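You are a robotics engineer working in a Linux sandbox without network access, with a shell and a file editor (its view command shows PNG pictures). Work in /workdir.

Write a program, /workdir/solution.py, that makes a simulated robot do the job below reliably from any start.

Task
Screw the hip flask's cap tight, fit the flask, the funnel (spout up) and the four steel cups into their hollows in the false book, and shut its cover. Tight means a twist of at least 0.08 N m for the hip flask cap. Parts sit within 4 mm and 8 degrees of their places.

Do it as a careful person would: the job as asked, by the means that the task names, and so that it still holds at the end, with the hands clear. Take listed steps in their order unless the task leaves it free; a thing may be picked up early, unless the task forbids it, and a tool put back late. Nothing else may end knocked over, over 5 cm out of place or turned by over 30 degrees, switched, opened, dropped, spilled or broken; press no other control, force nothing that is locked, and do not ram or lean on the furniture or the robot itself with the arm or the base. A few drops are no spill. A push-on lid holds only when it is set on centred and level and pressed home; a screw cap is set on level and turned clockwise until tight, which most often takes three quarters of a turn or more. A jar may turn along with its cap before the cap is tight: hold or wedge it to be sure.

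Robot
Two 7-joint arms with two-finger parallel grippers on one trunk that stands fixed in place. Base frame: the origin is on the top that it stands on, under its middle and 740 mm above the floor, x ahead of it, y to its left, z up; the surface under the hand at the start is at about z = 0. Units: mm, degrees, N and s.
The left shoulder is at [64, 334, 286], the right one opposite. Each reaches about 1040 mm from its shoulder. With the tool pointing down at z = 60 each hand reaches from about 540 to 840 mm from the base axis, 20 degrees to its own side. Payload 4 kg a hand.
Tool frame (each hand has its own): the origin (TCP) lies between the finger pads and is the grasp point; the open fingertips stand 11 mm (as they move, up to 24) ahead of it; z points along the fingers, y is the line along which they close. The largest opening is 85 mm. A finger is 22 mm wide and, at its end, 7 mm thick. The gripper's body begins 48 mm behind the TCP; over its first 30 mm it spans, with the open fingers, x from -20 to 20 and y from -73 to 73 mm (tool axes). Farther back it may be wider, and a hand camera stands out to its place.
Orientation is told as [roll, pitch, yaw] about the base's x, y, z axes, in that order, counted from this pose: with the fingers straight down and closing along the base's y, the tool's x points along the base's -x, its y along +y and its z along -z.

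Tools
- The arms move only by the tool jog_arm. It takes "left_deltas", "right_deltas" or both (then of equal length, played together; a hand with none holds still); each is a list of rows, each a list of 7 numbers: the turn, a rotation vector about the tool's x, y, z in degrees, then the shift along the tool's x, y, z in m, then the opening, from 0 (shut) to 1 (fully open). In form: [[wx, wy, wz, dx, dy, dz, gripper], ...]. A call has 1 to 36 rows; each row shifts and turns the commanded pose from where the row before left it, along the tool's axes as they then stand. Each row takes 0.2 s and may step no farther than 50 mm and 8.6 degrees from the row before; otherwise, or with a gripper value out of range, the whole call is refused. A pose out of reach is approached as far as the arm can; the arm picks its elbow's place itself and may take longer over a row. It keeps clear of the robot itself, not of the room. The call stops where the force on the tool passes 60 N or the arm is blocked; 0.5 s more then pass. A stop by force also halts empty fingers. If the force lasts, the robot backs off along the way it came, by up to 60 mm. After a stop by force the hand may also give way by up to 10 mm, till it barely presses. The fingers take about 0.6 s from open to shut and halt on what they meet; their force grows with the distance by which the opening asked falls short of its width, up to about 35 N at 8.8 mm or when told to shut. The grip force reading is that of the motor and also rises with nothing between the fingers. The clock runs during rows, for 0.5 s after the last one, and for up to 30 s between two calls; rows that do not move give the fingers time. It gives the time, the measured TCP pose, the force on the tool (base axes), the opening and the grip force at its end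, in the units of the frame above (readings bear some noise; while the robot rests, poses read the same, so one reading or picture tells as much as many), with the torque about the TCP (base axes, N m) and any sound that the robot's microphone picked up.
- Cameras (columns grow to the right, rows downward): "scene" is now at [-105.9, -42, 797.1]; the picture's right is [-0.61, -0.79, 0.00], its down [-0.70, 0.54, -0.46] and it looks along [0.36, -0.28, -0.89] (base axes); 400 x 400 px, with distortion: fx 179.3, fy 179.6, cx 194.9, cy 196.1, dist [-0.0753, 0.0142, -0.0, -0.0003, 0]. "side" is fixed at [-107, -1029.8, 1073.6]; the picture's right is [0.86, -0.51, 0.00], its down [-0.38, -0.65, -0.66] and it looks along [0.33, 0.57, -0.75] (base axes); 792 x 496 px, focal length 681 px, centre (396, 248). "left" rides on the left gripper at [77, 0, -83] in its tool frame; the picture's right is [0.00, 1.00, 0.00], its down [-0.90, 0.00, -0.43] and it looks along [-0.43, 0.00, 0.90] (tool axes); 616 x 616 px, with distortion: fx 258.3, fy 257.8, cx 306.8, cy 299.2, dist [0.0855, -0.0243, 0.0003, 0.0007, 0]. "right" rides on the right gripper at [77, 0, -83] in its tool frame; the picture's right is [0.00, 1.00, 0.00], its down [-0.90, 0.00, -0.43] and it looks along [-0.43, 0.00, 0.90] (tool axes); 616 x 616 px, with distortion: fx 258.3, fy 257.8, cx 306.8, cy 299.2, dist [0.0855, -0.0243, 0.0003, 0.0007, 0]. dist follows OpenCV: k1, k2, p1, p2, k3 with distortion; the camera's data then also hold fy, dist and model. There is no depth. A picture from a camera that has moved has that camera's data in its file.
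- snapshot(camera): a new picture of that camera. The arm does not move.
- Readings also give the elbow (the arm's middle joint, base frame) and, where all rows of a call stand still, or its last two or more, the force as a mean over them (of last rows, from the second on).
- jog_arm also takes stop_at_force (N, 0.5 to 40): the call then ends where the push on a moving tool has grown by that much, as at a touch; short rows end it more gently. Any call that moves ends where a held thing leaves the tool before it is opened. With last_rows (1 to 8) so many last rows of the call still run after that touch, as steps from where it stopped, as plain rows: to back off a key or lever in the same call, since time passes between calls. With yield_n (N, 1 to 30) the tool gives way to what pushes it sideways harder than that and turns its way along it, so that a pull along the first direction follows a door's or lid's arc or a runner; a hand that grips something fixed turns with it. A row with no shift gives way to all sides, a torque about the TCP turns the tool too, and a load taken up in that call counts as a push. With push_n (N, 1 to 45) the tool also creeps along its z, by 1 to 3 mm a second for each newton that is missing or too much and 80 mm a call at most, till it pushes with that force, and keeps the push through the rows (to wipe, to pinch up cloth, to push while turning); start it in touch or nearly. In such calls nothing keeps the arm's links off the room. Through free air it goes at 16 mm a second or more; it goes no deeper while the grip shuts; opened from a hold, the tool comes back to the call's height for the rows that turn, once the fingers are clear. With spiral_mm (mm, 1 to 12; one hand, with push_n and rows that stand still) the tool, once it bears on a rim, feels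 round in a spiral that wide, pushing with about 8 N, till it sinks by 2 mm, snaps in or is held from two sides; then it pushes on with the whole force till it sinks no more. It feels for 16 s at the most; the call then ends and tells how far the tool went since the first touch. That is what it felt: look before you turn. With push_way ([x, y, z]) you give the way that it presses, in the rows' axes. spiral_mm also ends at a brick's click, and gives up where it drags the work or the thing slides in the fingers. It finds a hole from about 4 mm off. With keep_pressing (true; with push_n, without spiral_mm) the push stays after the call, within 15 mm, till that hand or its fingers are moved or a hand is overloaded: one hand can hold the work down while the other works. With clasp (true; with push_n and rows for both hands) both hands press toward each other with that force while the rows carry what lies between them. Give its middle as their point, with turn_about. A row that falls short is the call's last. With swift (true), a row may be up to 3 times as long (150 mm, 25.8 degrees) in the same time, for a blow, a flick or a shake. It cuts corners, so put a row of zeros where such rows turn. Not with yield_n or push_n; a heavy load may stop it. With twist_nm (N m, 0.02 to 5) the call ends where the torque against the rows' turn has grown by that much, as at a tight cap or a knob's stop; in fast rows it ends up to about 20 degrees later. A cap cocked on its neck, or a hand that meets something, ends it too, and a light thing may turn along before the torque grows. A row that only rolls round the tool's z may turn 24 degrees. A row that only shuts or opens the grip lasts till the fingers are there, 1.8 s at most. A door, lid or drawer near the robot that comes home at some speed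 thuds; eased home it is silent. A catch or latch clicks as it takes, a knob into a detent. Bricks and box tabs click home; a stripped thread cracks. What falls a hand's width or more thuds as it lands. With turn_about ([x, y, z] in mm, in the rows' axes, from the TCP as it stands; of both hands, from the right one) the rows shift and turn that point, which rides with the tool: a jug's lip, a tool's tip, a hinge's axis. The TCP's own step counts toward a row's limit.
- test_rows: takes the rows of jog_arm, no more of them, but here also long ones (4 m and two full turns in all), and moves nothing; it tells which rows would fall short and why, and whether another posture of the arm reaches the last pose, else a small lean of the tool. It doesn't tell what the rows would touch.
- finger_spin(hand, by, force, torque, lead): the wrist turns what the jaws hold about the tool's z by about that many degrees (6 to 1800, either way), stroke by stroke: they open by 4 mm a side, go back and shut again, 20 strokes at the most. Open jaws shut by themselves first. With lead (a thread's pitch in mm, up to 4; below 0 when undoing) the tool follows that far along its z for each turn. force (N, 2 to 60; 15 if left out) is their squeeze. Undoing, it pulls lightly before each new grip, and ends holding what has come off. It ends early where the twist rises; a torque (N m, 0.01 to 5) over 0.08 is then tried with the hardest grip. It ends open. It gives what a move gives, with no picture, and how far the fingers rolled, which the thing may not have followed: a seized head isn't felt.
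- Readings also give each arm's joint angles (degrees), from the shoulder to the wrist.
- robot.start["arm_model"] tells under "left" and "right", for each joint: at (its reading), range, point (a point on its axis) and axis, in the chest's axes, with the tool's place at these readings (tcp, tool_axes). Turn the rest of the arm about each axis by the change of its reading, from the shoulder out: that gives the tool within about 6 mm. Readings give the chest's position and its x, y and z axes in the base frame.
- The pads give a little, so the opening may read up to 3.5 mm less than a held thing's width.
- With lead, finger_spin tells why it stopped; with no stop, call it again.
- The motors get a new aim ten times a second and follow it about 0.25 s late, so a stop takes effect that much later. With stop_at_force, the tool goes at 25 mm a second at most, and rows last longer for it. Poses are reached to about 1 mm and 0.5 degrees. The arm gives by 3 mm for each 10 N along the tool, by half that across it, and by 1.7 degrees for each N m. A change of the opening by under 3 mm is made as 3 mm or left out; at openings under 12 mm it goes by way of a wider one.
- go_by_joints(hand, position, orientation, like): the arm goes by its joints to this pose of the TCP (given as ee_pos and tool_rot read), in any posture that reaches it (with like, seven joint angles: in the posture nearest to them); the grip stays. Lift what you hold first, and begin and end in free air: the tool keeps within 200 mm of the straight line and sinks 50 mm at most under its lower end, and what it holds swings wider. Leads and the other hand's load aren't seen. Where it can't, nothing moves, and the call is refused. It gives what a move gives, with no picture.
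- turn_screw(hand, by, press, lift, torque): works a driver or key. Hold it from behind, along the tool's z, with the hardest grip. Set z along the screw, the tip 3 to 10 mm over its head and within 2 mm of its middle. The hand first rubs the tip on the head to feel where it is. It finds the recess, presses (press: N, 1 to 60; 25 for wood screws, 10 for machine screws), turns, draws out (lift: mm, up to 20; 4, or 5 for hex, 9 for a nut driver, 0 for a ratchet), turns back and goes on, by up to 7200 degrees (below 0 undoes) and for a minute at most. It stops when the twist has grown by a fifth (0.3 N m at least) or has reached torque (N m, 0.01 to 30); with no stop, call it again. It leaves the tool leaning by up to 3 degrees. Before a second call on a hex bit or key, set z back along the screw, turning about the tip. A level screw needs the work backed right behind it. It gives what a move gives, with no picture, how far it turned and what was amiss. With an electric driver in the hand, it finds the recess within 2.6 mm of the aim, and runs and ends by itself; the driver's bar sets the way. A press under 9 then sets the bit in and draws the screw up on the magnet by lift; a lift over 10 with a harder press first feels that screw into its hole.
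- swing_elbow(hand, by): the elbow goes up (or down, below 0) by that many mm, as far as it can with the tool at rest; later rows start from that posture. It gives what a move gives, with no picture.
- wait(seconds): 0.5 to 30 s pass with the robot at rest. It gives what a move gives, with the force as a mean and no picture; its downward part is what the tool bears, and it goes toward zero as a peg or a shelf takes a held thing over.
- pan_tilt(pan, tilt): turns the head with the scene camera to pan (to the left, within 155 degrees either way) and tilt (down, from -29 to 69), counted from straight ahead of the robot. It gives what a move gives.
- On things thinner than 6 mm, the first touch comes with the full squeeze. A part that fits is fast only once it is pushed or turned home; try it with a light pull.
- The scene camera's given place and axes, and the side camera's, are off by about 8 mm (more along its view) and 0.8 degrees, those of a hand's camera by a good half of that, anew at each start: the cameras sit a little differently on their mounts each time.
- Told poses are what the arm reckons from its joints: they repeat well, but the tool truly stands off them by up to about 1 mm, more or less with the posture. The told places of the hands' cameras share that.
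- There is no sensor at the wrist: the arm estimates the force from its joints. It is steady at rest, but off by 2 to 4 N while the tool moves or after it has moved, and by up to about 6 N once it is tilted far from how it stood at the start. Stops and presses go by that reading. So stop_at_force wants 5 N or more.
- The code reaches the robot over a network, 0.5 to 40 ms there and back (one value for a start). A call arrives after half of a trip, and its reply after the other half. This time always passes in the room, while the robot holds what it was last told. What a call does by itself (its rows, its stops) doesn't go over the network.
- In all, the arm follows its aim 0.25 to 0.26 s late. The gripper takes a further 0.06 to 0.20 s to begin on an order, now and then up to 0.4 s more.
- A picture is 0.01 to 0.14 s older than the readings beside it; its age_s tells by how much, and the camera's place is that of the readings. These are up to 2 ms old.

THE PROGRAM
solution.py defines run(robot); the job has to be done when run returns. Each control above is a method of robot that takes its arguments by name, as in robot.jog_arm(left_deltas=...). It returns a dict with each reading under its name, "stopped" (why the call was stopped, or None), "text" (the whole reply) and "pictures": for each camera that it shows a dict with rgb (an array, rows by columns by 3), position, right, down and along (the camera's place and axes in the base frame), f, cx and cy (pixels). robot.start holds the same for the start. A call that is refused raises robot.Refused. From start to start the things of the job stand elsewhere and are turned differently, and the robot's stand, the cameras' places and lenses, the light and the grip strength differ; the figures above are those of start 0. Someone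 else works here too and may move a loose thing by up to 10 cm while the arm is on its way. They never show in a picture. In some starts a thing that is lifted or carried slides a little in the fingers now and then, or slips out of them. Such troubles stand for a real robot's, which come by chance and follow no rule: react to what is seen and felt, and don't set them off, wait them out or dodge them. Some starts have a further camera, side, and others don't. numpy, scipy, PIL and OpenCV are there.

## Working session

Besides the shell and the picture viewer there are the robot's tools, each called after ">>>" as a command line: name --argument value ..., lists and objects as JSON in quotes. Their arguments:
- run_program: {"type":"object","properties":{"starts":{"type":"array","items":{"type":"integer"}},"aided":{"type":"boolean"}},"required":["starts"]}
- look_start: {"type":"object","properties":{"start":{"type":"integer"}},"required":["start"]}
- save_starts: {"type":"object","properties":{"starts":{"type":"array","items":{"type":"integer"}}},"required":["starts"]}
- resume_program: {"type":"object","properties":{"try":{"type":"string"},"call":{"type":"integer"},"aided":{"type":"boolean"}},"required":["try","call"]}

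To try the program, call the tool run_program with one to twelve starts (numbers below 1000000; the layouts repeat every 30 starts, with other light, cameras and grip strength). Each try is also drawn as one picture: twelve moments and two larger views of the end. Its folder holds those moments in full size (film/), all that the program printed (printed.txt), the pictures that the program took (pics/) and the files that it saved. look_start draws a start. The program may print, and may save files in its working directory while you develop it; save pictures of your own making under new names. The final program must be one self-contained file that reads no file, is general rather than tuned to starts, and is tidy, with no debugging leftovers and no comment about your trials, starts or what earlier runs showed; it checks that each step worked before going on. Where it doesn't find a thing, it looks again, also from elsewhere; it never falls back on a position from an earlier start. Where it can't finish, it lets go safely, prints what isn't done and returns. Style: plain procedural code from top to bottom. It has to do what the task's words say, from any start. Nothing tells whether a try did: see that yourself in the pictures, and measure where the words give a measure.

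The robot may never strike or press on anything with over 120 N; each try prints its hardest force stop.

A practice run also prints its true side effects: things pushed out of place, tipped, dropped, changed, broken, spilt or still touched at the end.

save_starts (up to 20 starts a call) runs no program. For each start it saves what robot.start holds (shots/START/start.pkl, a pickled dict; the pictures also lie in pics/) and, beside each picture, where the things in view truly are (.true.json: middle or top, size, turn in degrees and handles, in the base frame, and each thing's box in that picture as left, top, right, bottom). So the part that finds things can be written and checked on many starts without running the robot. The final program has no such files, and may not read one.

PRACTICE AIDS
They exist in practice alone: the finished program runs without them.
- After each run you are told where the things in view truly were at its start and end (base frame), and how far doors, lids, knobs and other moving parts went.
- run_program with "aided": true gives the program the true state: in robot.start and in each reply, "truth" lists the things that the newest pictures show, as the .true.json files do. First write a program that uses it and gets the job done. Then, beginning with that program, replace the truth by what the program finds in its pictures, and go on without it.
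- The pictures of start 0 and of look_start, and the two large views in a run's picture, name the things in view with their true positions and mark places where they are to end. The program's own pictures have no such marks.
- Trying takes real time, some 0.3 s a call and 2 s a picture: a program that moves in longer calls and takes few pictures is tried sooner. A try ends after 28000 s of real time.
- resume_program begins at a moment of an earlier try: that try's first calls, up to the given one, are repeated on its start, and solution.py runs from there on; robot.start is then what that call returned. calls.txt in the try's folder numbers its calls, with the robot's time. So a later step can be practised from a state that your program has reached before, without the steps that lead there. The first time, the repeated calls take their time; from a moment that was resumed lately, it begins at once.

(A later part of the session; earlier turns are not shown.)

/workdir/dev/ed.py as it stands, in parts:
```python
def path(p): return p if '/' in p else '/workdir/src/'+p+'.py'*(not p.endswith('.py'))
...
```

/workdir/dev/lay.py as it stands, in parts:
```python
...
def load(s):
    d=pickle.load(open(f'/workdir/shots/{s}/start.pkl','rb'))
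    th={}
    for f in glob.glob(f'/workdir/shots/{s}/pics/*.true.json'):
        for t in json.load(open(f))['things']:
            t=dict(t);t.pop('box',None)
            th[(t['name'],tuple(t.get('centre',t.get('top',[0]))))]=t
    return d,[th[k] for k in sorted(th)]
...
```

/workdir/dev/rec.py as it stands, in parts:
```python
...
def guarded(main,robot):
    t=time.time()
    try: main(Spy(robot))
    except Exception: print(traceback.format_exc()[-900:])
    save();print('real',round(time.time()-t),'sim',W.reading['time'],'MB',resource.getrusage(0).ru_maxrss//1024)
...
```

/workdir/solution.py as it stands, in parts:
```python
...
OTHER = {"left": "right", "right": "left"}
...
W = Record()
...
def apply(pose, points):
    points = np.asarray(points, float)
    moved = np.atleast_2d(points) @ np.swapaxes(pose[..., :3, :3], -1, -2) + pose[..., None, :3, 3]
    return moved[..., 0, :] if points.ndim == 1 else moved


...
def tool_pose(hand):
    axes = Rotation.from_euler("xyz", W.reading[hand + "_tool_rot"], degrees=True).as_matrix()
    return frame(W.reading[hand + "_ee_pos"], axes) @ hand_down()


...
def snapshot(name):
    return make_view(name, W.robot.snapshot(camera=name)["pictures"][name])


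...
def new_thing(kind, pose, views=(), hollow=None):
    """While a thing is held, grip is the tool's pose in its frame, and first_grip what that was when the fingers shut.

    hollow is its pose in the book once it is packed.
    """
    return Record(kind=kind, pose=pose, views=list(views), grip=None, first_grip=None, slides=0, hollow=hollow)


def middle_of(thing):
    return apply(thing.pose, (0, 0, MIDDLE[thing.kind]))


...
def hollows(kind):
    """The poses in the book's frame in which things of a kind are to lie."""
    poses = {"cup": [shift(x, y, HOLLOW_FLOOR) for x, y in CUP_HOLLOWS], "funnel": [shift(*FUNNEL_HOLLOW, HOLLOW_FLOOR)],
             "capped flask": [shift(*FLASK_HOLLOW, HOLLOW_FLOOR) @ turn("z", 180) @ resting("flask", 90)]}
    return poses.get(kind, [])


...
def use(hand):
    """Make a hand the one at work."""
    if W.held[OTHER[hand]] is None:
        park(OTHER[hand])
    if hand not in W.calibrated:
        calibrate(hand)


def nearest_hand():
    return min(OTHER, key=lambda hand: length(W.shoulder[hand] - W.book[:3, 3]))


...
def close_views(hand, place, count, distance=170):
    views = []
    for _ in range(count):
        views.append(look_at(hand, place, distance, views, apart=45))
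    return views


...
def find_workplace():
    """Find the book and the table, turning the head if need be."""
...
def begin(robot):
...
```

View /workdir/v/a.png

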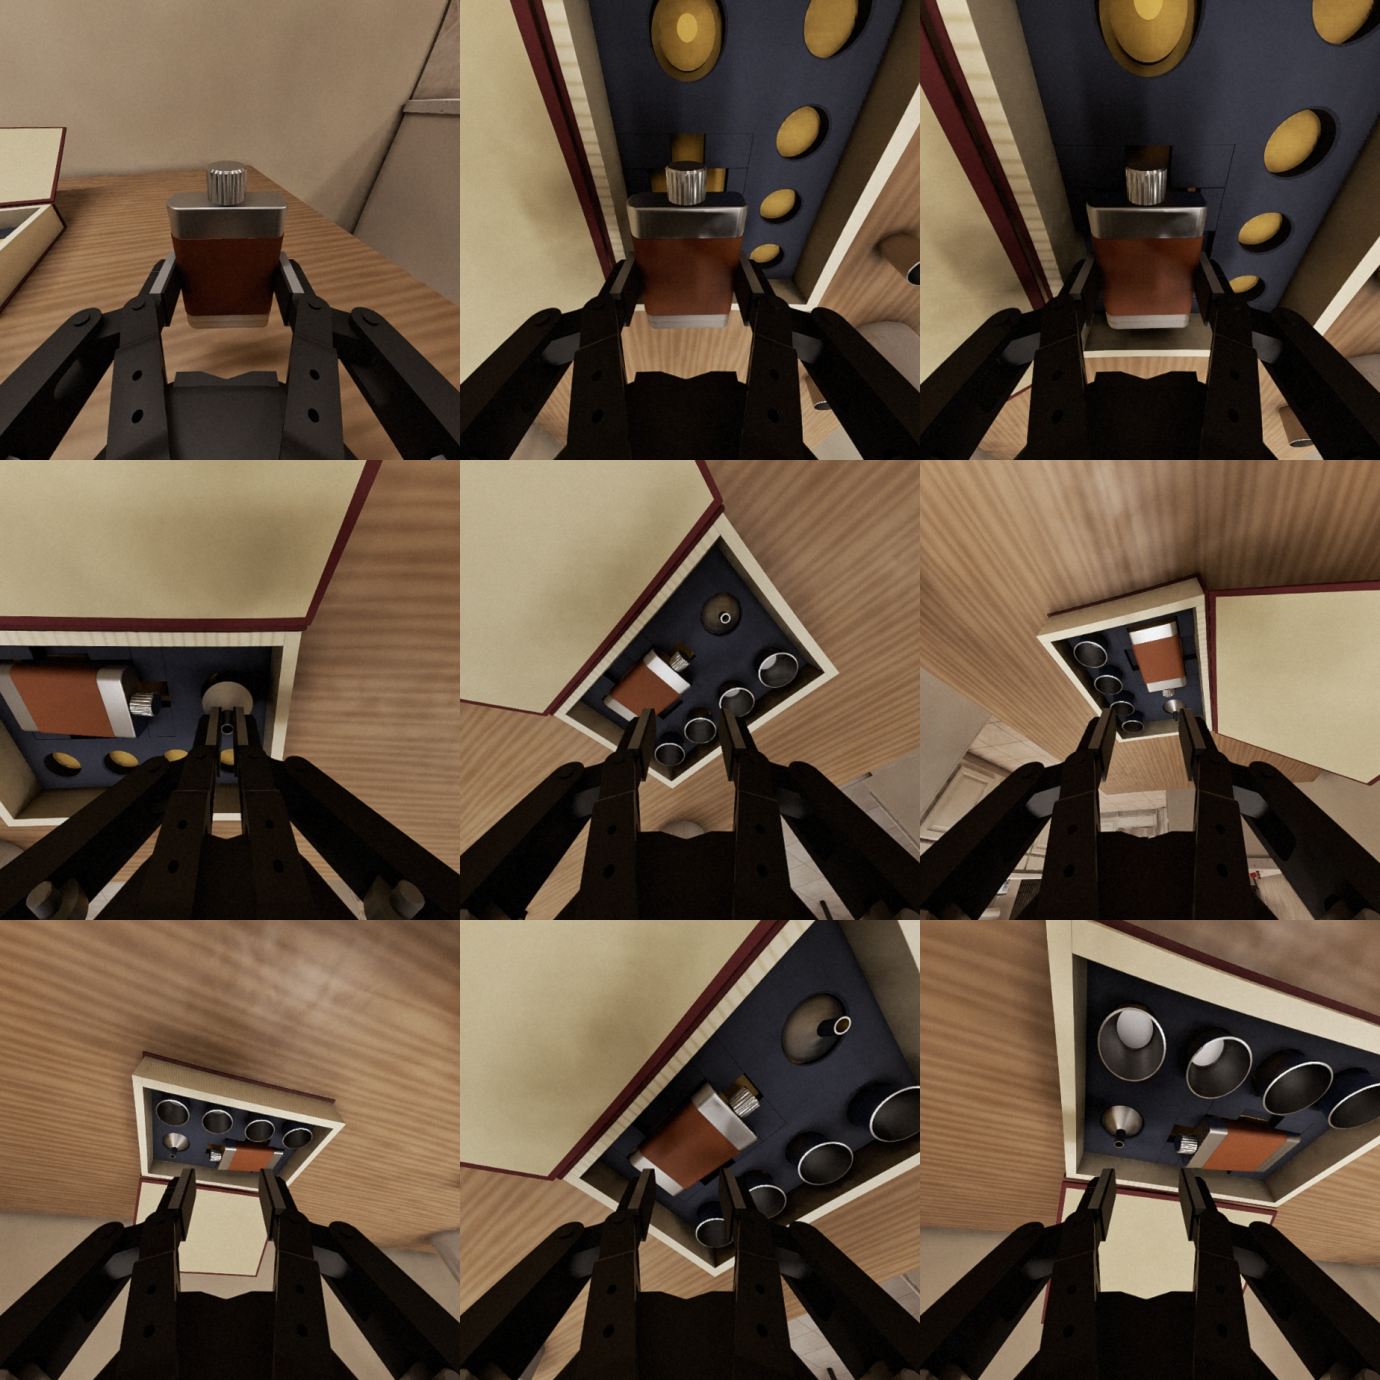

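```bash
cd /workdir; cat src/30_cam.py; sed -n 1,132p src/45_things.py
```

```text
# ---------------------------------------------------------------- pictures

def make_view(name, picture):
    """A picture with its camera, the bodies that may hide things in it, and the pixels that its own gripper takes up."""
    rgb = np.asarray(picture["rgb"])
    axes = np.array([picture["right"], picture["down"], picture["along"]]).T
    view = Record(name=name, rgb=rgb, told=frame(picture["position"], Rotation.from_matrix(axes).as_matrix()),
                  focal=np.array([picture["f"], picture.get("fy", picture["f"])]),
                  centre=np.array([picture["cx"], picture["cy"]]), dist=picture.get("dist", np.zeros(5)),
                  blind=np.zeros(rgb.shape[:2], np.uint8), cover=W.cover, heeded=1.0, odd=None)
    view.screens = [body for hand in OTHER for body in arm_solids(hand)[:3 if hand == name else None]]
    view.screens += [body for body in stand_solids() if body.name != "head"] + book_solids()
    view.things = [body for thing in W.things for body in thing_solids(thing)]
    if name in OTHER:
        view.tool = tool_pose(name)
        spheres = hand_spheres(W.reading[name + "_width"])
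        spheres = spheres[(spheres[:, 2] > -100) & (spheres[:, 0] < 30)]
        centres = apply(view.tool, spheres[:, :3])
        sizes = (spheres[:, 3] + 3) * view.focal[0] / np.maximum(apply(inverse(camera(view)), centres)[:, 2], 30)
        for pixel, size in zip(project(view, centres), sizes):
            cv2.circle(view.blind, pixel.round().astype(int).tolist(), int(size), 1, -1)
        view.blind[int(project(view, apply(view.tool, (20, 0, -51)))[1]):] = 1
    return view


def snapshot(name):
    return make_view(name, W.robot.snapshot(camera=name)["pictures"][name])


@lru_cache(12)
def colours(view):
    """For each pixel, on a log scale: its brightness, its red over its blue and its red over its green."""
    return np.log(view.rgb.astype(np.float32) + 16) @ np.float32([[1 / 3, 1, 1], [1 / 3, 0, -1], [1 / 3, -1, 0]])


def camera(view):
    return view.told @ W.mount[view.name] if view.name in W.mount else view.told


def eye(view):
    return camera(view)[:3, 3]


def project(view, points, pose=None):
    pose = camera(view) if pose is None else pose
    local = (points - pose[:3, 3]) @ pose[:3, :3]
    depth = np.maximum(local[..., 2], 1.0)
    x, y = local[..., 0] / depth, local[..., 1] / depth
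    k1, k2, p1, p2, k3 = view.dist
    r = np.minimum(x * x + y * y, 3.0)
    scale = 1 + r * (k1 + r * (k2 + r * k3)) + np.clip(2 * p1 * y + 2 * p2 * x, -0.1, 0.1)
    return np.stack([x * scale + p2 * r, y * scale + p1 * r], -1) * view.focal + view.centre


def sample(image, pixels):
    """The image's values at the pixels, which may lie between the grid's points."""
    flat = np.clip(pixels, -9, 9999).reshape(-1, 2).astype(np.float32)
    sheet = np.pad(flat, ((0, 256 - len(flat) % 256), (0, 0))).reshape(-1, 256, 2)
    values = cv2.remap(image, sheet, None, cv2.INTER_LINEAR, borderMode=cv2.BORDER_REPLICATE)
    return values.reshape((-1,) + image.shape[2:])[:len(flat)].reshape(pixels.shape[:-1] + image.shape[2:])


def in_sight(view, points, bodies=(), margin=0.0):
    pixels = project(view, points)
    inside = np.all((pixels > 4) & (pixels < np.array(view.rgb.shape[1::-1]) - 5), -1) & (sample(view.blind, pixels) == 0)
    inside[inside] = ~hidden(eye(view), points[inside], bodies, margin)
    return inside


def grid_points(pose, x, y, pitch, z=0.0):
    """Points of a level plane in the pose's frame, indexed by x and then y."""
    across = np.meshgrid(np.arange(*x, pitch), np.arange(*y, pitch), [float(z)], indexing="ij")
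    return apply(pose, np.stack(across, -1)[:, :, 0])


# ---------------------------------------------------------------- the table

def grain_heading(views):
    """The heading of the wood's grain under the cameras. It runs roughly along the table."""
    votes = np.zeros(360)
    for view in views:
        points = grid_points(shift(*eye(view)[:2]), (-350, 350), (-350, 350), 2)
        shade = sample(colours(view), project(view, points))[..., 0]
        slope = ndimage.gaussian_filter(shade, 1, order=(1, 0)) + 1j * ndimage.gaussian_filter(shade, 1, order=(0, 1))
        streak = ndimage.gaussian_filter(-slope ** 2 / (np.abs(slope) ** 2 + 1e-6), 8)[in_sight(view, points)]
        votes += np.histogram(np.angle(streak, deg=True), 360, (-180, 180), weights=np.abs(streak) ** 2)[0]
    return (np.argmax(ndimage.gaussian_filter1d(votes, 4, mode="wrap")) - 179.5) / 2


def table_edge(views, heading, known, breadth):
    """How clearly, and how far out along a heading, the wood's warm colour ends beyond the places known to be on it."""
    pitch, start = 6, apply(turn("z", -heading), known)[:, 0].max() + 10
    points = grid_points(turn("z", heading), (start, start + 1100), breadth, pitch)
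    scores = []
    for view in views:
        visible = in_sight(view, points, view.screens + book_solids())
        warmth = sample(colours(view), project(view, points))[..., 1]
        drop = np.ma.array(warmth[:-3] - warmth[3:], mask=~(visible[:-3] & visible[3:]))
        scores.append(np.ma.median(drop, 1).filled(0) * np.minimum(drop.count(1) * pitch / 400, 1))
    score = np.max(scores, 0)
    first = np.argmax((score > 0.6 * score.max()) & (score == ndimage.maximum_filter1d(score, 7)))
    return score[first], start + (first + 1.5) * pitch if score.max() > 0.1 else start + 300


def find_table(views):
    """Find the end of the table on which the book lies, and fence off the wall and the table's other end.

    The table's frame has x along its length and y toward the far side, where the wall is.
    """
    feet = np.array(list(W.shoulder.values()))
    W.grain = grain_heading([view for view in views if view.name in OTHER])
    views = [view for view in views if view.name == "scene"]
    sides = {heading: [table_edge(views, heading + side, feet, (-800, 800)) for side in (-90, 90)]
             for heading in W.grain + np.arange(-8, 9)}
    heading = max(sides, key=lambda key: sides[key][0][0] + sides[key][1][0])
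    (_, near), (_, far) = sides[heading]
    if near > far:
        heading, near, far = heading + 180, far, near
    corners = apply(W.book, [(x, y, 0) for x in (-90, 90) for y in (-122, 122)])
    W.table, W.table_y = turn("z", heading), (-near, far)
    way = np.sign(apply(inverse(W.table), W.book[:3, 3])[0])
    end = table_edge(views, heading + 90 - 90 * way, corners, np.sort(way * np.array(W.table_y)))[1]
    start = min(end - WORK_LENGTH, -110)
    W.table_x, unseen = np.sort([way * start, way * end]), np.sort([way * (start - 110), way * -2000])
    W.walls = [block(W.table, (-3000, 3000), (far + 10, far + 900), (-700, 2000), name="wall"),
               block(W.table, unseen, (-near, far), (0, 290), name="unseen")]


def inland(points):
    """How far the points lie inside the edges of the table."""
    x, y = np.moveaxis(apply(inverse(W.table), points)[..., :2], -1, 0)
    return np.min([x - W.table_x[0], W.table_x[1] - x, y - W.table_y[0], W.table_y[1] - y], 0)


# ---------------------------------------------------------------- the things

def part(profile, core=(0.0, 0.0), lines=None):
    """A solid about the z axis: the rectangle of half sizes core, grown at each height of the profile by its radius.

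    lines are the heights and radii at which an edge shows, if not those of the profile.
    """
    return Record(profile=np.array(profile, float), core=np.array(core), lines=profile if lines is None else lines)


NECK_TOP, CAP_SEAT, CAP_HEIGHT, PITCH = 106.0, 95.8, 15.0, 2.0
FLASK_BODY = part([(0, 5), (94.4, 5)], (23.8, 4.8), [(0, 5), (15.8, 5), (77.6, 5), (94.4, 5)])
FUNNEL_CONE = [(0, 19.2), (8.6, 19.2), (23.4, 4.4)]
SHAPES = {
    "cup": [part([(0, 13.2), (37, 18.6)], lines=[(0, 13.2), (37, 17.3)])],
    "funnel": [part(FUNNEL_CONE + [(37.8, 4.4)], lines=FUNNEL_CONE + [(37.8, 2.8)])],
    "cap": [part([(0, 9.2), (CAP_HEIGHT, 9.2)], lines=[(0, 7.4), (0, 9.2), (CAP_HEIGHT, 8.6)])],
    "flask": [FLASK_BODY, part([(94.4, 6.3), (NECK_TOP, 6.3)], lines=[(94.4, 6.3), (NECK_TOP, 6.3), (NECK_TOP, 4.8)])],
    "capped flask": [FLASK_BODY, part([(CAP_SEAT, 9.2), (CAP_SEAT + CAP_HEIGHT, 9.2)])],
}
PARTS = ["flask", "cap", "funnel"] + ["cup"] * 4

# The ways in which each thing can rest on a level top. The first is upright; at -90 the flask is on its narrow side.
MIDDLE = {"cup": 18.5, "funnel": 13.0, "cap": 7.5, "flask": 47.0, "capped flask": 47.0}
LEANS = {"cup": (0, 180, 82.5), "funnel": (0, 116.5), "cap": (0, 180, 90), "flask": (0, 90, -90), "capped flask": (0, 90, -90)}


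def new_thing(kind, pose, views=(), hollow=None):
    """While a thing is held, grip is the tool's pose in its frame, and first_grip what that was when the fingers shut.

    hollow is its pose in the book once it is packed.
    """
    return Record(kind=kind, pose=pose, views=list(views), grip=None, first_grip=None, slides=0, hollow=hollow)


def middle_of(thing):
    return apply(thing.pose, (0, 0, MIDDLE[thing.kind]))


def ring(core, radius, spacing):
    """Points round a rounded rectangle at z = 0, and the outward direction at each."""
    points, normals = [], []
    count = max(round(1.6 * radius / spacing), 1)
    for quarter in range(4):
        out = turn("z", 90 * (quarter + (np.arange(count) + 0.5) / count))[:, :3, 0]
        corner = np.sign(out[0]) * (*core, 0)
        side, back = turn("z", 90 * quarter)[:3, :2].T * [[1], [-1]]
        along = np.arange(spacing / 2, 2 * core[1 - quarter % 2], spacing)[:, None]
        points += [corner + radius * out, corner + radius * side + along * back]
        normals += [out, side + 0 * along]
    return np.vstack(points), np.vstack(normals)


def hull_points(kind):
    return np.vstack([ring(p.core, radius, 3.0)[0] + z * UP for p in SHAPES[kind] for z, radius in p.profile])


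def skin_points(kind, spacing):
    """Points all over a thing's sides."""
    rings = []
    for p in SHAPES[kind]:
        heights = np.linspace(p.profile[0, 0], p.profile[-1, 0], int(np.ptp(p.profile[:, 0]) / spacing) + 2)
        rings += [ring(p.core, np.interp(z, *p.profile.T), spacing)[0] + z * UP for z in heights]
    return np.vstack(rings)


def resting(kind, lean):
    """The pose of a thing that rests with its middle over the origin."""
    pose = turn("x", lean) @ turn("z", 90 * (lean < 0)) @ shift(z=-MIDDLE[kind])
    return shift(z=-apply(pose, hull_points(kind))[:, 2].min()) @ pose


def inside(kind, points):
    result = np.zeros(points.shape[:-1], bool)
    for p in SHAPES[kind]:
        radius = np.interp(points[..., 2], *p.profile.T, left=-1, right=-1)
        result |= length(np.maximum(np.abs(points[..., :2]) - p.core, 0)) < radius - 0.1
    return result


def thing_solids(thing, pose=None):
    bodies = []
    for p in SHAPES[thing.kind]:
        for (low, a), (high, b) in zip(p.profile, p.profile[1:]):
            radius = max(a, b) if abs(a - b) < 6 else (a + b) / 2
            bodies.append(solid((thing.pose if pose is None else pose) @ shift(z=(low + high) / 2),
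                                (*(p.core + radius), (high - low) / 2), radius, "thing"))
    return bodies


def thing_spheres(kind):
    """Small spheres along a thing's rims, as rows of x, y, z, radius."""
    rims = [ring(p.core, radius - 3, 11.0)[0] + np.clip(z, 4.5, p.profile[-1, 0] - 3) * UP
            for p in SHAPES[kind] for z, radius in p.profile]
    return np.pad(np.vstack(rims), ((0, 0), (0, 1)), constant_values=3.0)


def load_spheres(thing):
    """A held thing's spheres in the tool frame."""
    spheres = thing_spheres(thing.kind)
    return np.c_[apply(inverse(thing.grip), spheres[:, :3]), spheres[:, 3]]


def outline(kind, viewer, spacing=3.5):
    """The edges of a thing that show from a place in its frame: points, and the edge's direction at each."""
    points, along = [], []
    for p in SHAPES[kind]:
        gap = spacing * (2 if p.core.any() else 0.6 if kind == "cap" else 1)
        for z, radius in p.lines:
            around, out = ring(p.core, radius, gap)
            points.append(around + z * UP)
            along.append(np.cross(UP, out))
        out = turn("z", np.arange(1.5, 360, 3))[:, :3, 0]
        rims = [np.sign(out) * (*p.core, 0) + radius * out + z * UP for z, radius in p.profile]
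        for low, high in zip(rims, rims[1:]):
            facing = np.sum(np.cross(np.cross(UP, out), high - low) * (viewer - low), 1) > 0
            for i in np.flatnonzero(facing != np.roll(facing, 1)):
                shares = np.arange(gap / 2, length(high[i] - low[i]), gap)[:, None]
                points.append(low[i] + shares * unit(high[i] - low[i]))
                along.append(unit(high[i] - low[i]) + 0 * shares)
    points, along = np.vstack(points), np.vstack(along)
    on_the_way = points + unit(viewer - points) * np.array([1, 2.5, 5, 9, 14, 20, 28, 40])[:, None, None]
    shows = ~inside(kind, on_the_way).any(0)
    if kind == "cup" and length(viewer) < 170 and viewer[2] > 45:
        # From close by, the cup's floor shows through its mouth.
        floor, out = ring((0, 0), 11.9, spacing)
        at_mouth = floor + (viewer - floor) * 35.5 / (viewer[2] - 1.5)
        points, along = np.vstack([points, floor + 1.5 * UP]), np.vstack([along, np.cross(UP, out)])
        shows = np.r_[shows, length(at_mouth[:, :2]) < 16.5]
    return points[shows], along[shows]
```

```bash
cd /workdir; sed -n 1,125p src/50_find.py; sed -n 1,75p src/20_motion.py
```

```text
# ---------------------------------------------------------------- finding the things

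@lru_cache(16)
def edge_field(view, blur):
    """For each pixel, the doubled direction across the edge there, about 1 long on a clear edge's middle line."""
    if blur:
        return cv2.GaussianBlur(edge_field(view, 0), (0, 0), blur)
    smooth = cv2.GaussianBlur(colours(view), (0, 0), 0.6) * np.float32([1, 1.3, 0.7])
    across, down = cv2.Scharr(smooth, -1, 1, 0) / 32, cv2.Scharr(smooth, -1, 0, 1) / 32
    xx, yy, xy = np.sum(across ** 2, -1), np.sum(down ** 2, -1), np.sum(across * down, -1)
    strength = (np.sqrt(xx + yy) + 1e-6) * np.sqrt(2 * cv2.GaussianBlur(xx + yy, (0, 0), 2) + 0.04 ** 2)
    return np.stack([xx - yy, 2 * xy], -1) * (view.heeded / strength)[..., None]


def edges_in_sight(kind, pose, views, bodies):
    """For each view that shows a fair part of the thing: the view, and the points and directions of the edges."""
    sights = []
    for view in views:
        points, along = outline(kind, apply(inverse(pose), eye(view)))
        shows = in_sight(view, apply(pose, points), bodies[view])
        if shows.mean() > 0.25:
            sights.append((view, apply(pose, points[shows]), along[shows] @ pose[:3, :3].T))
    return sights


def agreement(sights, changes, blur):
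    """How well the edges fit the pictures after each of the small changes of pose: about 0 by chance, 1 at best."""
    total, count = np.zeros(len(changes)), 6.0
    for view, points, along in sights:
        x, y = unit(project(view, points + 0.1 * along) - project(view, points)).T
        field = sample(edge_field(view, blur), project(view, apply(changes, points).astype(np.float32)))
        total += field[..., 0] @ (y * y - x * x) - field[..., 1] @ (2 * x * y)
        count += len(points)
    return total / count


def screens_near(place, views, without=()):
    """For each view, the bodies that may hide something near the place."""
    things = [body for thing in W.things if thing not in without for body in thing_solids(thing)]
    return {view: [body for body in view.screens + things if hidden(eye(view), place, [body], 70)[0]] for view in views}


def refine(kind, pose, views, bodies, axes, spread, stiffness=0.0):
    """Climb to the best fit nearby, by shifts and turns along the axes of the given frame that are about spread large."""
    spread = np.array(spread, float)
    wide = np.stack(combinations(*[np.linspace(-2, 2, 2 * int(size / step) + 1) * (size >= step)
                                   for size, step in zip(spread, (0.6, 0.6, 0.6, 2, 2, 2))]), -1)
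    near = np.stack(combinations(*[(-1 / max(size, 1), 0, 1 / max(size, 1)) if size else (0,) for size in spread]), -1)
    found, start, score = np.zeros(6), pose, 0.0
    for rounds, blur in (([wide, near, near / 2], 1.2), ([near / n for n in (2, 2, 4, 4, 8, 16)], 0)):
        sights = edges_in_sight(kind, pose, views, bodies)
        for tries in rounds:
            steps = found + tries
            poses = axes @ nudge(steps * spread) @ inverse(axes) @ start
            scores = agreement(sights, poses @ inverse(pose), blur)
            best = np.argmax(scores - (stiffness + 1e-6) * np.sum(steps ** 2, 1))
            found, score = steps[best], scores[best]
        pose = poses[best]
    return pose, score


def rough_fits(kind, poses, shifts, views, bodies, count=3):
    """The few best of the poses, each moved by whichever of the shifts suits it best."""
    scores = np.array([agreement(edges_in_sight(kind, pose, views, bodies), shifts, 1.2) for pose in poses])
    return [shifts[np.argmax(scores[i])] @ poses[i] for i in np.argsort(-scores.max(1))[:count]]


def fit_resting(kind, lean, place, views, bodies, reach=21.0):
    """The best pose near a place of a thing that rests there in the given way, and its score."""
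    is_round = "flask" not in kind and lean % 180 == 0
    yaws = [0] if is_round else np.arange(0, 360 if lean else 180, 10 if "flask" in kind else 20)
    shifts = shift(*combinations(*[np.arange(-reach, reach + 1, 3)] * 2))
    fits = [refine(kind, pose, views, bodies, frame(apply(pose, MIDDLE[kind] * UP)), (1.5, 1.5, 0, 0, 0, 0 if is_round else 4))
            for pose in rough_fits(kind, frame(place) @ turn("z", yaws) @ resting(kind, lean), shifts, views, bodies)]
    return max(fits, key=lambda fit: fit[1])


def mouth_shows(pose, views):
    """How clearly the pictures show the cap's mouth, a bright rim round a dark hole, at the lower end of a pose."""
    rim, hole = (apply(pose, circle_edge(0, 0, radius, 0)[0]) for radius in (8.1, 6.0))
    total = 0.0
    for view in views:
        sight = pose[:3, 3] - eye(view)
        facing = unit(sight) @ pose[:3, 2]
        if facing > 0.45 and in_sight(view, rim, view.screens).all():
            contrast = sample(colours(view), project(view, rim)) - sample(colours(view), project(view, hole))
            total += (np.median(contrast[:, 0]) - 0.2) * (600 * facing / length(sight)) ** 2
    return total


def neck_shows(kind, pose, views):
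    """How well the edges of the flask's neck alone fit the pictures."""
    sights = []
    for view, points, along in edges_in_sight(kind, pose, views, {view: view.screens for view in views}):
        on_neck = apply(inverse(pose), points)[:, 2] > CAP_SEAT + 1
        sights.append((view, points[on_neck], along[on_neck]))
    return agreement(sights, shift(*combinations(*[(-1, -0.5, 0, 0.5, 1)] * 2)), 0).max()


def set_right_way_round(thing, views, doubt=0.0):
    """Cap and flask look much alike end for end: reverse the pose if the pictures say so. Tells whether they did."""
    reverse = thing.pose @ shift(z=2 * MIDDLE[thing.kind]) @ turn("y", 180)
    gain = 0.0
    if thing.kind == "cap":
        gain = mouth_shows(reverse, views) - mouth_shows(thing.pose, views)
    elif "flask" in thing.kind and thing.pose[2, 2] < 0.8:
        gain = neck_shows(thing.kind, reverse, views) - neck_shows(thing.kind, thing.pose, views)
    if gain > doubt:
        thing.pose = reverse
    return gain > doubt


def fit_held(thing, view):
    """The best pose of a held thing, and its score. That it has slid between the pads is believed only on clear evidence."""
    pads, half = view.tool @ shift(z=16), W.reading[view.name + "_width"] / 2
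    view = changed(view, blind=view.blind & view.blind.all(1, keepdims=True))
    bodies = screens_near(pads[:3, 3], [view], [thing])
    bodies[view] += [block(view.tool, (-12, 12), (side * (half + 0.8), side * (half + 15)), (-70, fingertip(2 * half)))
                     for side in (-1, 1)]
    taken, reach = view.tool @ inverse(thing.first_grip), 26 if "flask" in thing.kind else 10
    x, z = combinations(np.arange(-reach, reach + 1, 2), np.arange(-8, 13, 2))
    turned = pads @ turn("y", np.arange(-20, 21, 4)) @ inverse(pads) @ taken
    slid = rough_fits(thing.kind, turned, pads @ shift(x, 0, z) @ inverse(pads), [view], bodies, 5)
    spread = (0.8, 0.59, 1.1, 3 if thing.kind in ("cup", "funnel") else 1, 2.5, 0)
    fits = [refine(thing.kind, pose, [view], bodies, pads, spread, 0.02 if pose is taken else 0.002) for pose in [taken] + slid]
# ---------------------------------------------------------------- moving

def rows_along(start, poses, opening, stride):
    """Rows for jog_arm that lead in straight lines from start through the poses."""
    rows = []
    for pose in poses:
        step = step_between(start, pose)
        count = int(np.ceil(max(length(step[:3]) / stride, length(step[3:]) / 8.4, 1e-6)))
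        stations = nudge(np.linspace(0, 1, count + 1)[:, None] * step)
        for part in step_between(stations[:-1], stations[1:]):
            rows.append([*part[3:].tolist(), *(part[:3] / 1000).tolist(), float(opening / FULL_OPENING)])
        start = pose
    return rows


def take_reading(hand, reply):
    """Keep a reply's readings. Gives why the call fell short, if it did."""
    W.reading = reply
    why = reply["stopped"] or next((key + ": " + str(reply[key]) for key in reply if "out of reach" in key), None)
    if why:
        W.aim[hand] = tool_pose(hand)
    for side, thing in W.held.items():
        if thing is not None:
            before, thing.pose = middle_of(thing), tool_pose(side) @ inverse(thing.grip) if side == hand else thing.pose
            if reply[side + "_width"] < max(W.grip[side].width - 6, 1):
                W.last_seen += list(np.linspace(before, middle_of(thing), 6))
                lose(thing, "has slipped out of the fingers")
    return why


def jog(hand, poses, stride=45.0, rest=0, **options):
    """Move through the poses and stand still for some rows. Gives why the move fell short, if it did."""
    poses = list(poses) + [poses[-1]] * rest
    rows = rows_along(W.aim[hand], poses, W.opening[hand], stride)
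    W.aim[hand] = poses[-1]
    for first in range(0, len(rows), 36):
        why = take_reading(hand, W.robot.jog_arm(**{hand + "_deltas": rows[first:first + 36]}, **options))
        if why:
            return why
    return None


def move(hand, poses, stride=45.0, rest=0, **options):
    why = jog(hand, poses, stride, rest, **options)
    if why:
        raise Trouble(f"the {hand} hand did not get there: {why}")


def correct(hand):
    """Have the next move make up for how far the joints have stuck short of their aim."""
    W.aim[hand] = W.aim[hand] @ nudge(step_between(W.aim[hand], tool_pose(hand)) * [0.8, 0.8, 0.8, 0.5, 0.5, 0.5])


def set_opening(hand, opening, aside=0.0):
    """Open or shut the fingers, and shift their middle aside. Gives the width that they then have."""
    W.opening[hand] = float(np.clip(opening, 0, FULL_OPENING))
    jog(hand, [W.aim[hand] @ shift(y=aside)], rest=2 if aside else 1)
    return W.reading[hand + "_width"]


def robot_accepts(hand, poses):
    """Whether the robot itself reckons that it gets through the poses."""
    poses = np.array(poses)[np.unique(np.linspace(len(poses) - 1, 0, 34).round().astype(int))]
    steps = step_between(np.concatenate([W.aim[hand][None], poses[:-1]]), poses)
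    rows = [[*step[3:].tolist(), *(step[:3] / 1000).tolist(), float(W.opening[hand] / FULL_OPENING)] for step in steps]
    try:
        return "fall short" not in W.robot.test_rows(**{hand + "_deltas": rows})["text"]
    except W.robot.Refused:
        return False


def joint_line(hand, a, b):
    """Postures on the straight way from a to b, one for each row of a move."""
    fine = np.linspace(a, b, 9)
    poses = forward(hand, fine)
```

```bash
cd /workdir; cat > dev/sol_seat.py <<'E'
import sys; sys.path.insert(0,'/workdir/dev')
from rec import *
def main(robot):
    robot.start=robot.wait(seconds=0.5);begin(robot)
    robot.start['pictures']={n:robot.r.snapshot(camera=n)['pictures'][n] for n in('scene','left','right')}
    find_workplace();h=nearest_hand();use(h)
    W.parts=['capped flask','funnel']+['cup']*4;W.tight=True
    W.things=[new_thing(k,W.book@p,hollow=p) for k in('capped flask','funnel','cup') for p in hollows(k)]
    close_views(h,apply(W.book,(0,0,25)),3,220)
    for _ in range(3): close_views(h,middle_of(W.things[0]),3)
def run(robot): guarded(main,robot)
E
cp dev/sol_seat.py solution.py; sed -n 125,135p src/50_find.py; grep -n "def book_solids" -A22 src/*.py; ls -d runs/03[4-9]* runs/040* | wc -l; ls runs/035_start120
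```

```text
    fits = [refine(thing.kind, pose, [view], bodies, pads, spread, 0.02 if pose is taken else 0.002) for pose in [taken] + slid]
    counts = [1 + sum(len(sight[1]) for sight in edges_in_sight(thing.kind, pose, [view], bodies)) for pose, _ in fits]
    doubt = 0.25 if thing.kind == "cap" else 0.1
    return fits[np.argmax([fit[1] * min(counts[i] / counts[0], 1) - doubt * (i > 0) for i, fit in enumerate(fits)])]


def unscreened(view, points, bodies, margin):
    """Which points of a fine grid are not behind the bodies, judged by every other one."""
    coarse = hidden(eye(view), points[::2, ::2], bodies, margin)
    return ~np.kron(coarse, np.ones((2, 2), bool))[:len(points), :points.shape[1]]

src/10_geom.py:202:def book_solids():
src/10_geom.py-203-    if W.book is None:
src/10_geom.py-204-        return []
src/10_geom.py-205-    walls = [((-90, -77), (-119, 119)), ((77, 87), (-119, 119)), ((-85, 87), (-119, -110)), ((-85, 87), (110, 119))]
src/10_geom.py-206-    bodies = [block(W.book, x, y, (0, WALL_TOP), name="book") for x, y in walls]
src/10_geom.py-207-    bodies.append(block(W.book, (-90, 90), (-122, 122), (0, 5), name="book"))
src/10_geom.py-208-    return bodies + [block(cover_frame(W.cover), (0, COVER_WIDTH), (-122, 122), (-3, 3), name="cover")]
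src/10_geom.py-209-
src/10_geom.py-210-
src/10_geom.py-211-def stand_solids():
src/10_geom.py-212-    """The parts of the robot that never move."""
src/10_geom.py-213-    bodies = [rod((0, 0, 0), (0, 0, 90), 48, "trunk"), block(np.eye(4), (-110, 78), (-30, 30), (80, 125), 12, "trunk"),
src/10_geom.py-214-              rod((0, 0, 110), (-170, 0, 760), 24, "trunk"), solid(frame(W.head), (110, 110, 90), 110, "head")]
src/10_geom.py-215-    for shoulder in W.shoulder.values():
src/10_geom.py-216-        bodies += [rod(shoulder * [1, 1, 0], shoulder, 48, "foot"), rod(shoulder - 100 * UP, shoulder + 55 * UP, 70, "foot")]
src/10_geom.py-217-    return bodies
src/10_geom.py-218-
src/10_geom.py-219-
src/10_geom.py-220-def arm_solids(hand, joints=None):
src/10_geom.py-221-    """An arm in a posture, or else as it now stands."""
src/10_geom.py-222-    pose, elbow = tool_pose(hand), np.array(W.reading[hand + "_elbow"])
src/10_geom.py-223-    if joints is not None:
src/10_geom.py-224-        pose, elbow = forward(hand, joints), elbow_frame(hand, joints)[:3, 3]
57
calls.pkl
calls.txt
film
film.png
log.txt
pics
pics.pkl
printed.txt
solution.py
```

>>> resume_program --try "041_start163" --call 283 --aided true

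```text
start 163: the program crashed; ended at 487 s after 1 calls; force stops 0; side effects: none; picture: runs/042_start163/film.png
truly, at the start (base frame, mm): false book middle [402.0, -346.0, 24.0], turned -136.0 degrees; hip flask middle [525.0, -493.0, 53.0], turned -19.0 degrees; small steel funnel middle [320.0, -638.0, 19.0], turned 92.0 degrees; steel cup middle [260.0, -515.0, 18.0], turned -74.0 degrees; steel cup middle [375.0, -532.0, 18.0], turned -71.0 degrees; steel cup middle [225.0, -412.0, 18.0], turned 61.0 degrees; steel cup middle [8.0, -211.0, 18.0], turned -160.0 degrees; hip flask cap middle [460.0, -726.0, 8.0], turned -176.0 degrees; book cover middle [522.0, -228.0, 94.0], turned to 150.0 degrees (shut 0.0, open 150.0)
truly, at the end (base frame, mm): false book middle [401.0, -347.0, 24.0], turned -135.0 degrees; hip flask middle [397.0, -302.0, 23.0], turned 45.0 degrees; small steel funnel middle [476.0, -379.0, 25.0], turned 168.0 degrees; steel cup middle [349.0, -360.0, 24.0], turned -44.0 degrees; steel cup middle [387.0, -399.0, 24.0], turned -71.0 degrees; steel cup middle [312.0, -322.0, 24.0], turned 33.0 degrees; steel cup middle [425.0, -436.0, 24.0], turned -127.0 degrees; hip flask cap middle [432.0, -337.0, 29.0], turned 25.0 degrees; book cover middle [520.0, -229.0, 94.0], turned to 150.0 degrees (shut 0.0, open 150.0)
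truly, parts that move: book cover turns from 0 (shut) to 150 (open) degrees: 150 at the start, 150 to 150 on the way, 150 at the end
Traceback (most recent call last):
  File "/workdir/dev/rec.py", line 32, in guarded
    try: main(Spy(robot))
         ~~~~^^^^^^^^^^^^
  File "solution.py", line 4, in main
    robot.start=robot.wait(seconds=0.5);begin(robot)
                ~~~~~~~~~~^^^^^^^^^^^^^
  File "/workdir/dev/rec.py", line 18, in f
    CALLS.append((NC[0],n,{a:b for a,b in o.items() if a not in('pictures','text','arm_model')},{h:W.held[h] and W.held[h].kind for h in OTHER}));slides(o)
                                                                                                   ^^^^^^
AttributeError: 'Record' object has no attribute 'held'

Traceback (most recent call last):
  File "solution.py", line 11, in run
    def run(robot): guarded(main,robot)
                    ~~~~~~~^^^^^^^^^^^^
  File "/workdir/dev/rec.py", line 34, in guarded
    save();print('real',round(time.time()-t),'sim',W.reading['time'],'MB',resource.getrusage(0).ru_maxrss//1024)
                                                   ^^^^^^^^^
AttributeError: 'Record' object has no attribute 'reading'
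```

```bash
cd /workdir; sed -i 's/robot.start=robot.wait(seconds=0.5)/robot.start=robot.r.wait(seconds=0.5)/' dev/sol_seat.py; cp dev/sol_seat.py solution.py; head -5 solution.py
```

```text
import sys; sys.path.insert(0,'/workdir/dev')
from rec import *
def main(robot):
    robot.start=robot.r.wait(seconds=0.5);begin(robot)
    robot.start['pictures']={n:robot.r.snapshot(camera=n)['pictures'][n] for n in('scene','left','right')}
```

>>> resume_program --try "041_start163" --call 283 --aided true

```text
start 163: the program ran to its end; ended at 499 s after 12 calls; force stops 0; side effects: none; picture: runs/043_start163/film.png
truly, at the start (base frame, mm): false book middle [402.0, -346.0, 24.0], turned -136.0 degrees; hip flask middle [525.0, -493.0, 53.0], turned -19.0 degrees; small steel funnel middle [320.0, -638.0, 19.0], turned 92.0 degrees; steel cup middle [260.0, -515.0, 18.0], turned -74.0 degrees; steel cup middle [375.0, -532.0, 18.0], turned -71.0 degrees; steel cup middle [225.0, -412.0, 18.0], turned 61.0 degrees; steel cup middle [8.0, -211.0, 18.0], turned -160.0 degrees; hip flask cap middle [460.0, -726.0, 8.0], turned -176.0 degrees; book cover middle [522.0, -228.0, 94.0], turned to 150.0 degrees (shut 0.0, open 150.0)
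truly, at the end (base frame, mm): false book middle [401.0, -347.0, 24.0], turned -135.0 degrees; hip flask middle [397.0, -302.0, 23.0], turned 45.0 degrees; small steel funnel middle [476.0, -379.0, 25.0], turned 168.0 degrees; steel cup middle [349.0, -360.0, 24.0], turned -44.0 degrees; steel cup middle [387.0, -399.0, 24.0], turned -71.0 degrees; steel cup middle [312.0, -322.0, 24.0], turned 33.0 degrees; steel cup middle [425.0, -436.0, 24.0], turned -127.0 degrees; hip flask cap middle [432.0, -337.0, 29.0], turned 25.0 degrees; book cover middle [520.0, -229.0, 94.0], turned to 150.0 degrees (shut 0.0, open 150.0)
truly, parts that move: book cover turns from 0 (shut) to 150 (open) degrees: 150 at the start, 150 to 150 on the way, 150 at the end
Traceback (most recent call last):
  File "/workdir/dev/rec.py", line 32, in guarded
    try: main(Spy(robot))
         ~~~~^^^^^^^^^^^^
  File "solution.py", line 6, in main
    find_workplace();h=nearest_hand();use(h)
    ~~~~~~~~~~~~~~^^
  File "/workdir/full.py", line 1542, in find_workplace
    raise Trouble("the book is not to be seen")
full.Trouble: the book is not to be seen

real 15 sim 498.9 MB 129
```

```bash
cd /workdir; cat > dev/sol_seat.py <<'E'
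import sys; sys.path.insert(0,'/workdir/dev')
from rec import *
def prepare(robot):
    robot.start=pickle.load(open('/workdir/shots/13/start.pkl','rb'));begin(robot);find_workplace()
    W.reading=robot.r.wait(seconds=0.5);W.aim={h:tool_pose(h) for h in OTHER};W.opening={h:min(W.reading[h+'_width'],85) for h in OTHER}
    h=nearest_hand();use(h)
    W.parts=['capped flask','funnel']+['cup']*4;W.tight=True
    W.things=[new_thing(k,W.book@p,hollow=p) for k in('capped flask','funnel','cup') for p in hollows(k)]
    return h
def main(robot):
    h=prepare(robot)
    close_views(h,apply(W.book,(0,0,25)),3,220)
    for _ in range(3): close_views(h,middle_of(W.things[0]),3)
def run(robot): guarded(main,robot)
E
cp dev/sol_seat.py solution.py
```

```text
(no output)
```

>>> resume_program --try "041_start163" --call 283 --aided true

```text
start 163: the program ran to its end; ended at 521 s after 34 calls; force stops 0; side effects: none; picture: runs/044_start163/film.png
truly, at the start (base frame, mm): false book middle [402.0, -346.0, 24.0], turned -136.0 degrees; hip flask middle [525.0, -493.0, 53.0], turned -19.0 degrees; small steel funnel middle [320.0, -638.0, 19.0], turned 92.0 degrees; steel cup middle [260.0, -515.0, 18.0], turned -74.0 degrees; steel cup middle [375.0, -532.0, 18.0], turned -71.0 degrees; steel cup middle [225.0, -412.0, 18.0], turned 61.0 degrees; steel cup middle [8.0, -211.0, 18.0], turned -160.0 degrees; hip flask cap middle [460.0, -726.0, 8.0], turned -176.0 degrees; book cover middle [522.0, -228.0, 94.0], turned to 150.0 degrees (shut 0.0, open 150.0)
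truly, at the end (base frame, mm): false book middle [401.0, -347.0, 24.0], turned -135.0 degrees; hip flask middle [397.0, -302.0, 23.0], turned 45.0 degrees; small steel funnel middle [476.0, -379.0, 25.0], turned 168.0 degrees; steel cup middle [349.0, -360.0, 24.0], turned -44.0 degrees; steel cup middle [387.0, -399.0, 24.0], turned -71.0 degrees; steel cup middle [312.0, -322.0, 24.0], turned 33.0 degrees; steel cup middle [425.0, -436.0, 24.0], turned -127.0 degrees; hip flask cap middle [432.0, -337.0, 29.0], turned 25.0 degrees; book cover middle [520.0, -229.0, 94.0], turned to 150.0 degrees (shut 0.0, open 150.0)
truly, parts that move: book cover turns from 0 (shut) to 150 (open) degrees: 150 at the start, 150 to 150 on the way, 150 at the end
Traceback (most recent call last):
  File "/workdir/dev/rec.py", line 32, in guarded
    try: main(Spy(robot))
         ~~~~^^^^^^^^^^^^
  File "solution.py", line 11, in main
    h=prepare(robot)
  File "solution.py", line 6, in prepare
    h=nearest_hand();use(h)
                     ~~~^^^
  File "/workdir/full.py", line 1415, in use
    calibrate(hand)
    ~~~~~~~~~^^^^^^
  File "/workdir/full.py", line 1402, in calibrate
    raise Trouble(f"the {hand} camera's pictures of the book do not agree")
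full.Trouble: the right camera's pictures of the book do not agree

real 41 sim 519.4 MB 181
```

```bash
cd /workdir; python3 - <<'E'
s=open('dev/sol_seat.py').read()
s=s.replace("h=nearest_hand();use(h)","h=nearest_hand()").replace("    return h\n","    use(h);return h\n")
open('dev/sol_seat.py','w').write(s)
E
cp dev/sol_seat.py solution.py; cat src/40_book.py
```

```text
# ---------------------------------------------------------------- finding the book

def polygon_edge(corners, z, spacing):
    """Points along an anticlockwise outline, and the direction into it at each."""
    points, inward = [], []
    corners = np.c_[corners, np.full(len(corners), z)]
    for a, b in zip(corners, np.roll(corners, -1, 0)):
        side = np.linspace(a + 4 * unit(b - a), b - 4 * unit(b - a), int(length(b - a) / spacing) + 1)
        points += list(side)
        inward += [np.cross(UP, unit(b - a))] * len(side)
    return np.array(points), np.array(inward)


def circle_edge(x, y, radius, z):
    inward = turn("z", np.arange(0, 360, 20))[:, :3, 0]
    return (x, y, z) - radius * inward, inward


def book_edges(viewer):
    """The book's clear edges as seen from a place in its frame: points, and the direction to their brighter side."""
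    flask = np.array([(-30, -90.6), (30, -90.6), (30, 6.1), (12, 6.1), (12, 28.9), (-12, 28.9), (-12, 6.1), (-30, 6.1)]) - (29, 0)
    inner = [(-76.8, -109.8), (76.8, -109.8), (76.8, 109.8), (-76.8, 109.8)]
    edges = [(*polygon_edge([(-85, -119), (87, -119), (87, 119), (-85, 119)], WALL_TOP, 9), 1, 0),
             (*polygon_edge(inner, WALL_TOP, 9), -1, 0), (*polygon_edge(inner, INSERT_TOP, 9), -1, 1)]
    for z, radius, facing in ((INSERT_TOP, 16.2, -1), (LINING_TOP, 15.9, 1)):
        edges += [(*circle_edge(x, y, radius, z), 1, facing) for x, y in CUP_HOLLOWS]
        edges.append((*polygon_edge(flask, z, 6), 1, facing))
    found = []
    for points, inward, brighter, facing in edges:
        sight = unit(viewer - points)
        at_top = points + sight * (WALL_TOP - points[:, 2:]) / sight[:, 2:]
        notch = (points[:, 0] < 20) & (np.abs(points[:, 1] + 42) < 23)
        keep = (facing * np.sum(sight * inward, 1) > 0.12) & np.all(np.abs(at_top[:, :2]) < (73, 106), 1) & ~notch
        found.append(np.c_[points, brighter * inward][keep | (facing == 0)])
    return np.hsplit(np.vstack(found), 2)


def spot_book(view):
    """The book's rough pose, from its pattern of dark insert and yellow hollows, and how well that matches."""
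    pitch, span = 5, (-1000, 1001)
    points = grid_points(np.eye(4), (-300, 1001), span, pitch, INSERT_TOP)
    colour = sample(colours(view), project(view, points))
    warmth = np.where(in_sight(view, points), colour[..., 1], np.median(colours(view)[..., 1])).astype(np.float32)
    best = -1.0, None
    for yaw in range(0, 360, 6):
        x, y = np.moveaxis(grid_points(turn("z", -yaw), (-150, 151), (-150, 151), pitch)[..., :2], -1, 0)
        yellow = (np.abs(x + 29) < np.where(y < 6, 30, 12)) & (np.abs(y + 31) < 60)
        for hollow in CUP_HOLLOWS + [FUNNEL_HOLLOW]:
            yellow |= np.hypot(x - hollow[0], y - hollow[1]) < 16
        pattern = np.where(yellow, 1.5, np.where((np.abs(x) < 74) & (np.abs(y) < 107), -1.0, 0.0)).astype(np.float32)
        match = cv2.matchTemplate(warmth, cv2.GaussianBlur(pattern, (0, 0), 0.8), cv2.TM_CCOEFF_NORMED)
        i, j = np.unravel_index(np.argmax(match), match.shape)
        if match[i, j] > best[0]:
            best = match[i, j], shift(*points[i + 30, j + 30, :2]) @ turn("z", yaw)
    return best


def edge_normals(view, points, along, toward):
    """Where points of an edge lie in the picture, and the direction across it there, to the side that toward names."""
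    pixels = project(view, points)
    normals = unit((project(view, points + 0.1 * along) - pixels)[..., ::-1] * (1, -1))
    side = np.sum((project(view, points + 0.1 * toward) - pixels) * normals, -1, keepdims=True)
    return pixels, np.where(side < 0, -normals, normals)


def match_book_edges(view, book, reach):
    """Look up to reach pixels across each expected edge for the real one."""
    points, brighter = book_edges(apply(inverse(book), eye(view)))
    keep = in_sight(view, apply(book, points), [body for body in view.screens + view.things if body.name != "book"], 1.5)
    points, brighter = points[keep], brighter[keep] @ book[:3, :3].T
    pixels, normals = edge_normals(view, apply(book, points), np.cross(UP, brighter), brighter)
    offsets = np.arange(-reach - 0.75, reach + 0.8, 0.125)
    green = cv2.GaussianBlur(view.rgb[..., 1].astype(np.float32), (0, 0), 0.6)
    profile = sample(green, pixels[:, None] + offsets[:, None] * normals[:, None])
    rise = ndimage.gaussian_filter1d(profile[:, 12:] - profile[:, :-12], 3, axis=1, mode="nearest")
    peak = np.argmax(rise, 1)
    found = (np.max(rise, 1) > 4) & (peak > 0) & (peak < rise.shape[1] - 1)
    return points[found], (pixels + offsets[peak + 6, None] * normals)[found], normals[found], len(points)


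def fit_book(views, book, reaches=(16, 12, 10, 8, 6, 4, 3, 2, 2), calibrate=None):
    """Fit the book's pose to the pictures and, if a hand is named, how that hand's camera sits on its mount.

    Gives the pose, the number of edge points that agree with it and their share of those in sight.
    """
    spread = np.array([30, 30, 20] + ([4, 4, 12, 0.4, 0.4, 0.4] if calibrate else []))
    for reach in reaches:
        matches = [match_book_edges(view, book, reach) for view in views]
        mount = step_between(np.eye(4), W.mount[calibrate]) if calibrate else np.zeros(0)

        def misses(x):
            moved = book @ shift(*x[:2]) @ turn("z", x[2])
            return np.concatenate([
                np.sum((project(view, apply(moved, points), view.told @ nudge(x[3:]) if view.name == calibrate else None)
                        - pixels) * normals, -1) for view, (points, pixels, normals, _) in zip(views, matches)])

        x = np.r_[0.0, 0.0, 0.0, mount]
        for _ in range(4):
            miss = misses(x)
            slope = np.stack([misses(x + 0.01 * axis) - miss for axis in np.eye(len(x))], 1) / 0.01
            weighted = slope.T / ((0.3 * reach) ** 2 + 2 * miss ** 2)
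            x = x - np.linalg.solve(weighted @ slope + np.diag(spread ** -2.0), weighted @ miss + x / spread ** 2)
        agreeing = int(np.sum(np.abs(misses(x)) < 0.8))
        book = book @ shift(*x[:2]) @ turn("z", x[2])
        if calibrate:
            W.mount[calibrate] = nudge(x[3:])
    return book, agreeing, agreeing / max(sum(match[3] for match in matches), 1)
```

>>> resume_program --try "041_start163" --call 283 --aided true

```text
start 163: the program ran to its end; ended at 569 s after 62 calls; force stops 0; side effects: none; picture: runs/045_start163/film.png
truly, at the start (base frame, mm): false book middle [402.0, -346.0, 24.0], turned -136.0 degrees; hip flask middle [525.0, -493.0, 53.0], turned -19.0 degrees; small steel funnel middle [320.0, -638.0, 19.0], turned 92.0 degrees; steel cup middle [260.0, -515.0, 18.0], turned -74.0 degrees; steel cup middle [375.0, -532.0, 18.0], turned -71.0 degrees; steel cup middle [225.0, -412.0, 18.0], turned 61.0 degrees; steel cup middle [8.0, -211.0, 18.0], turned -160.0 degrees; hip flask cap middle [460.0, -726.0, 8.0], turned -176.0 degrees; book cover middle [522.0, -228.0, 94.0], turned to 150.0 degrees (shut 0.0, open 150.0)
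truly, at the end (base frame, mm): false book middle [401.0, -347.0, 24.0], turned -135.0 degrees; hip flask middle [397.0, -302.0, 23.0], turned 45.0 degrees; small steel funnel middle [476.0, -379.0, 25.0], turned 168.0 degrees; steel cup middle [349.0, -360.0, 24.0], turned -44.0 degrees; steel cup middle [387.0, -399.0, 24.0], turned -71.0 degrees; steel cup middle [312.0, -322.0, 24.0], turned 33.0 degrees; steel cup middle [425.0, -436.0, 24.0], turned -127.0 degrees; hip flask cap middle [432.0, -337.0, 29.0], turned 25.0 degrees; book cover middle [520.0, -229.0, 94.0], turned to 150.0 degrees (shut 0.0, open 150.0)
truly, parts that move: book cover turns from 0 (shut) to 150 (open) degrees: 150 at the start, 150 to 150 on the way, 150 at the end
real 76 sim 569.4 MB 153
```

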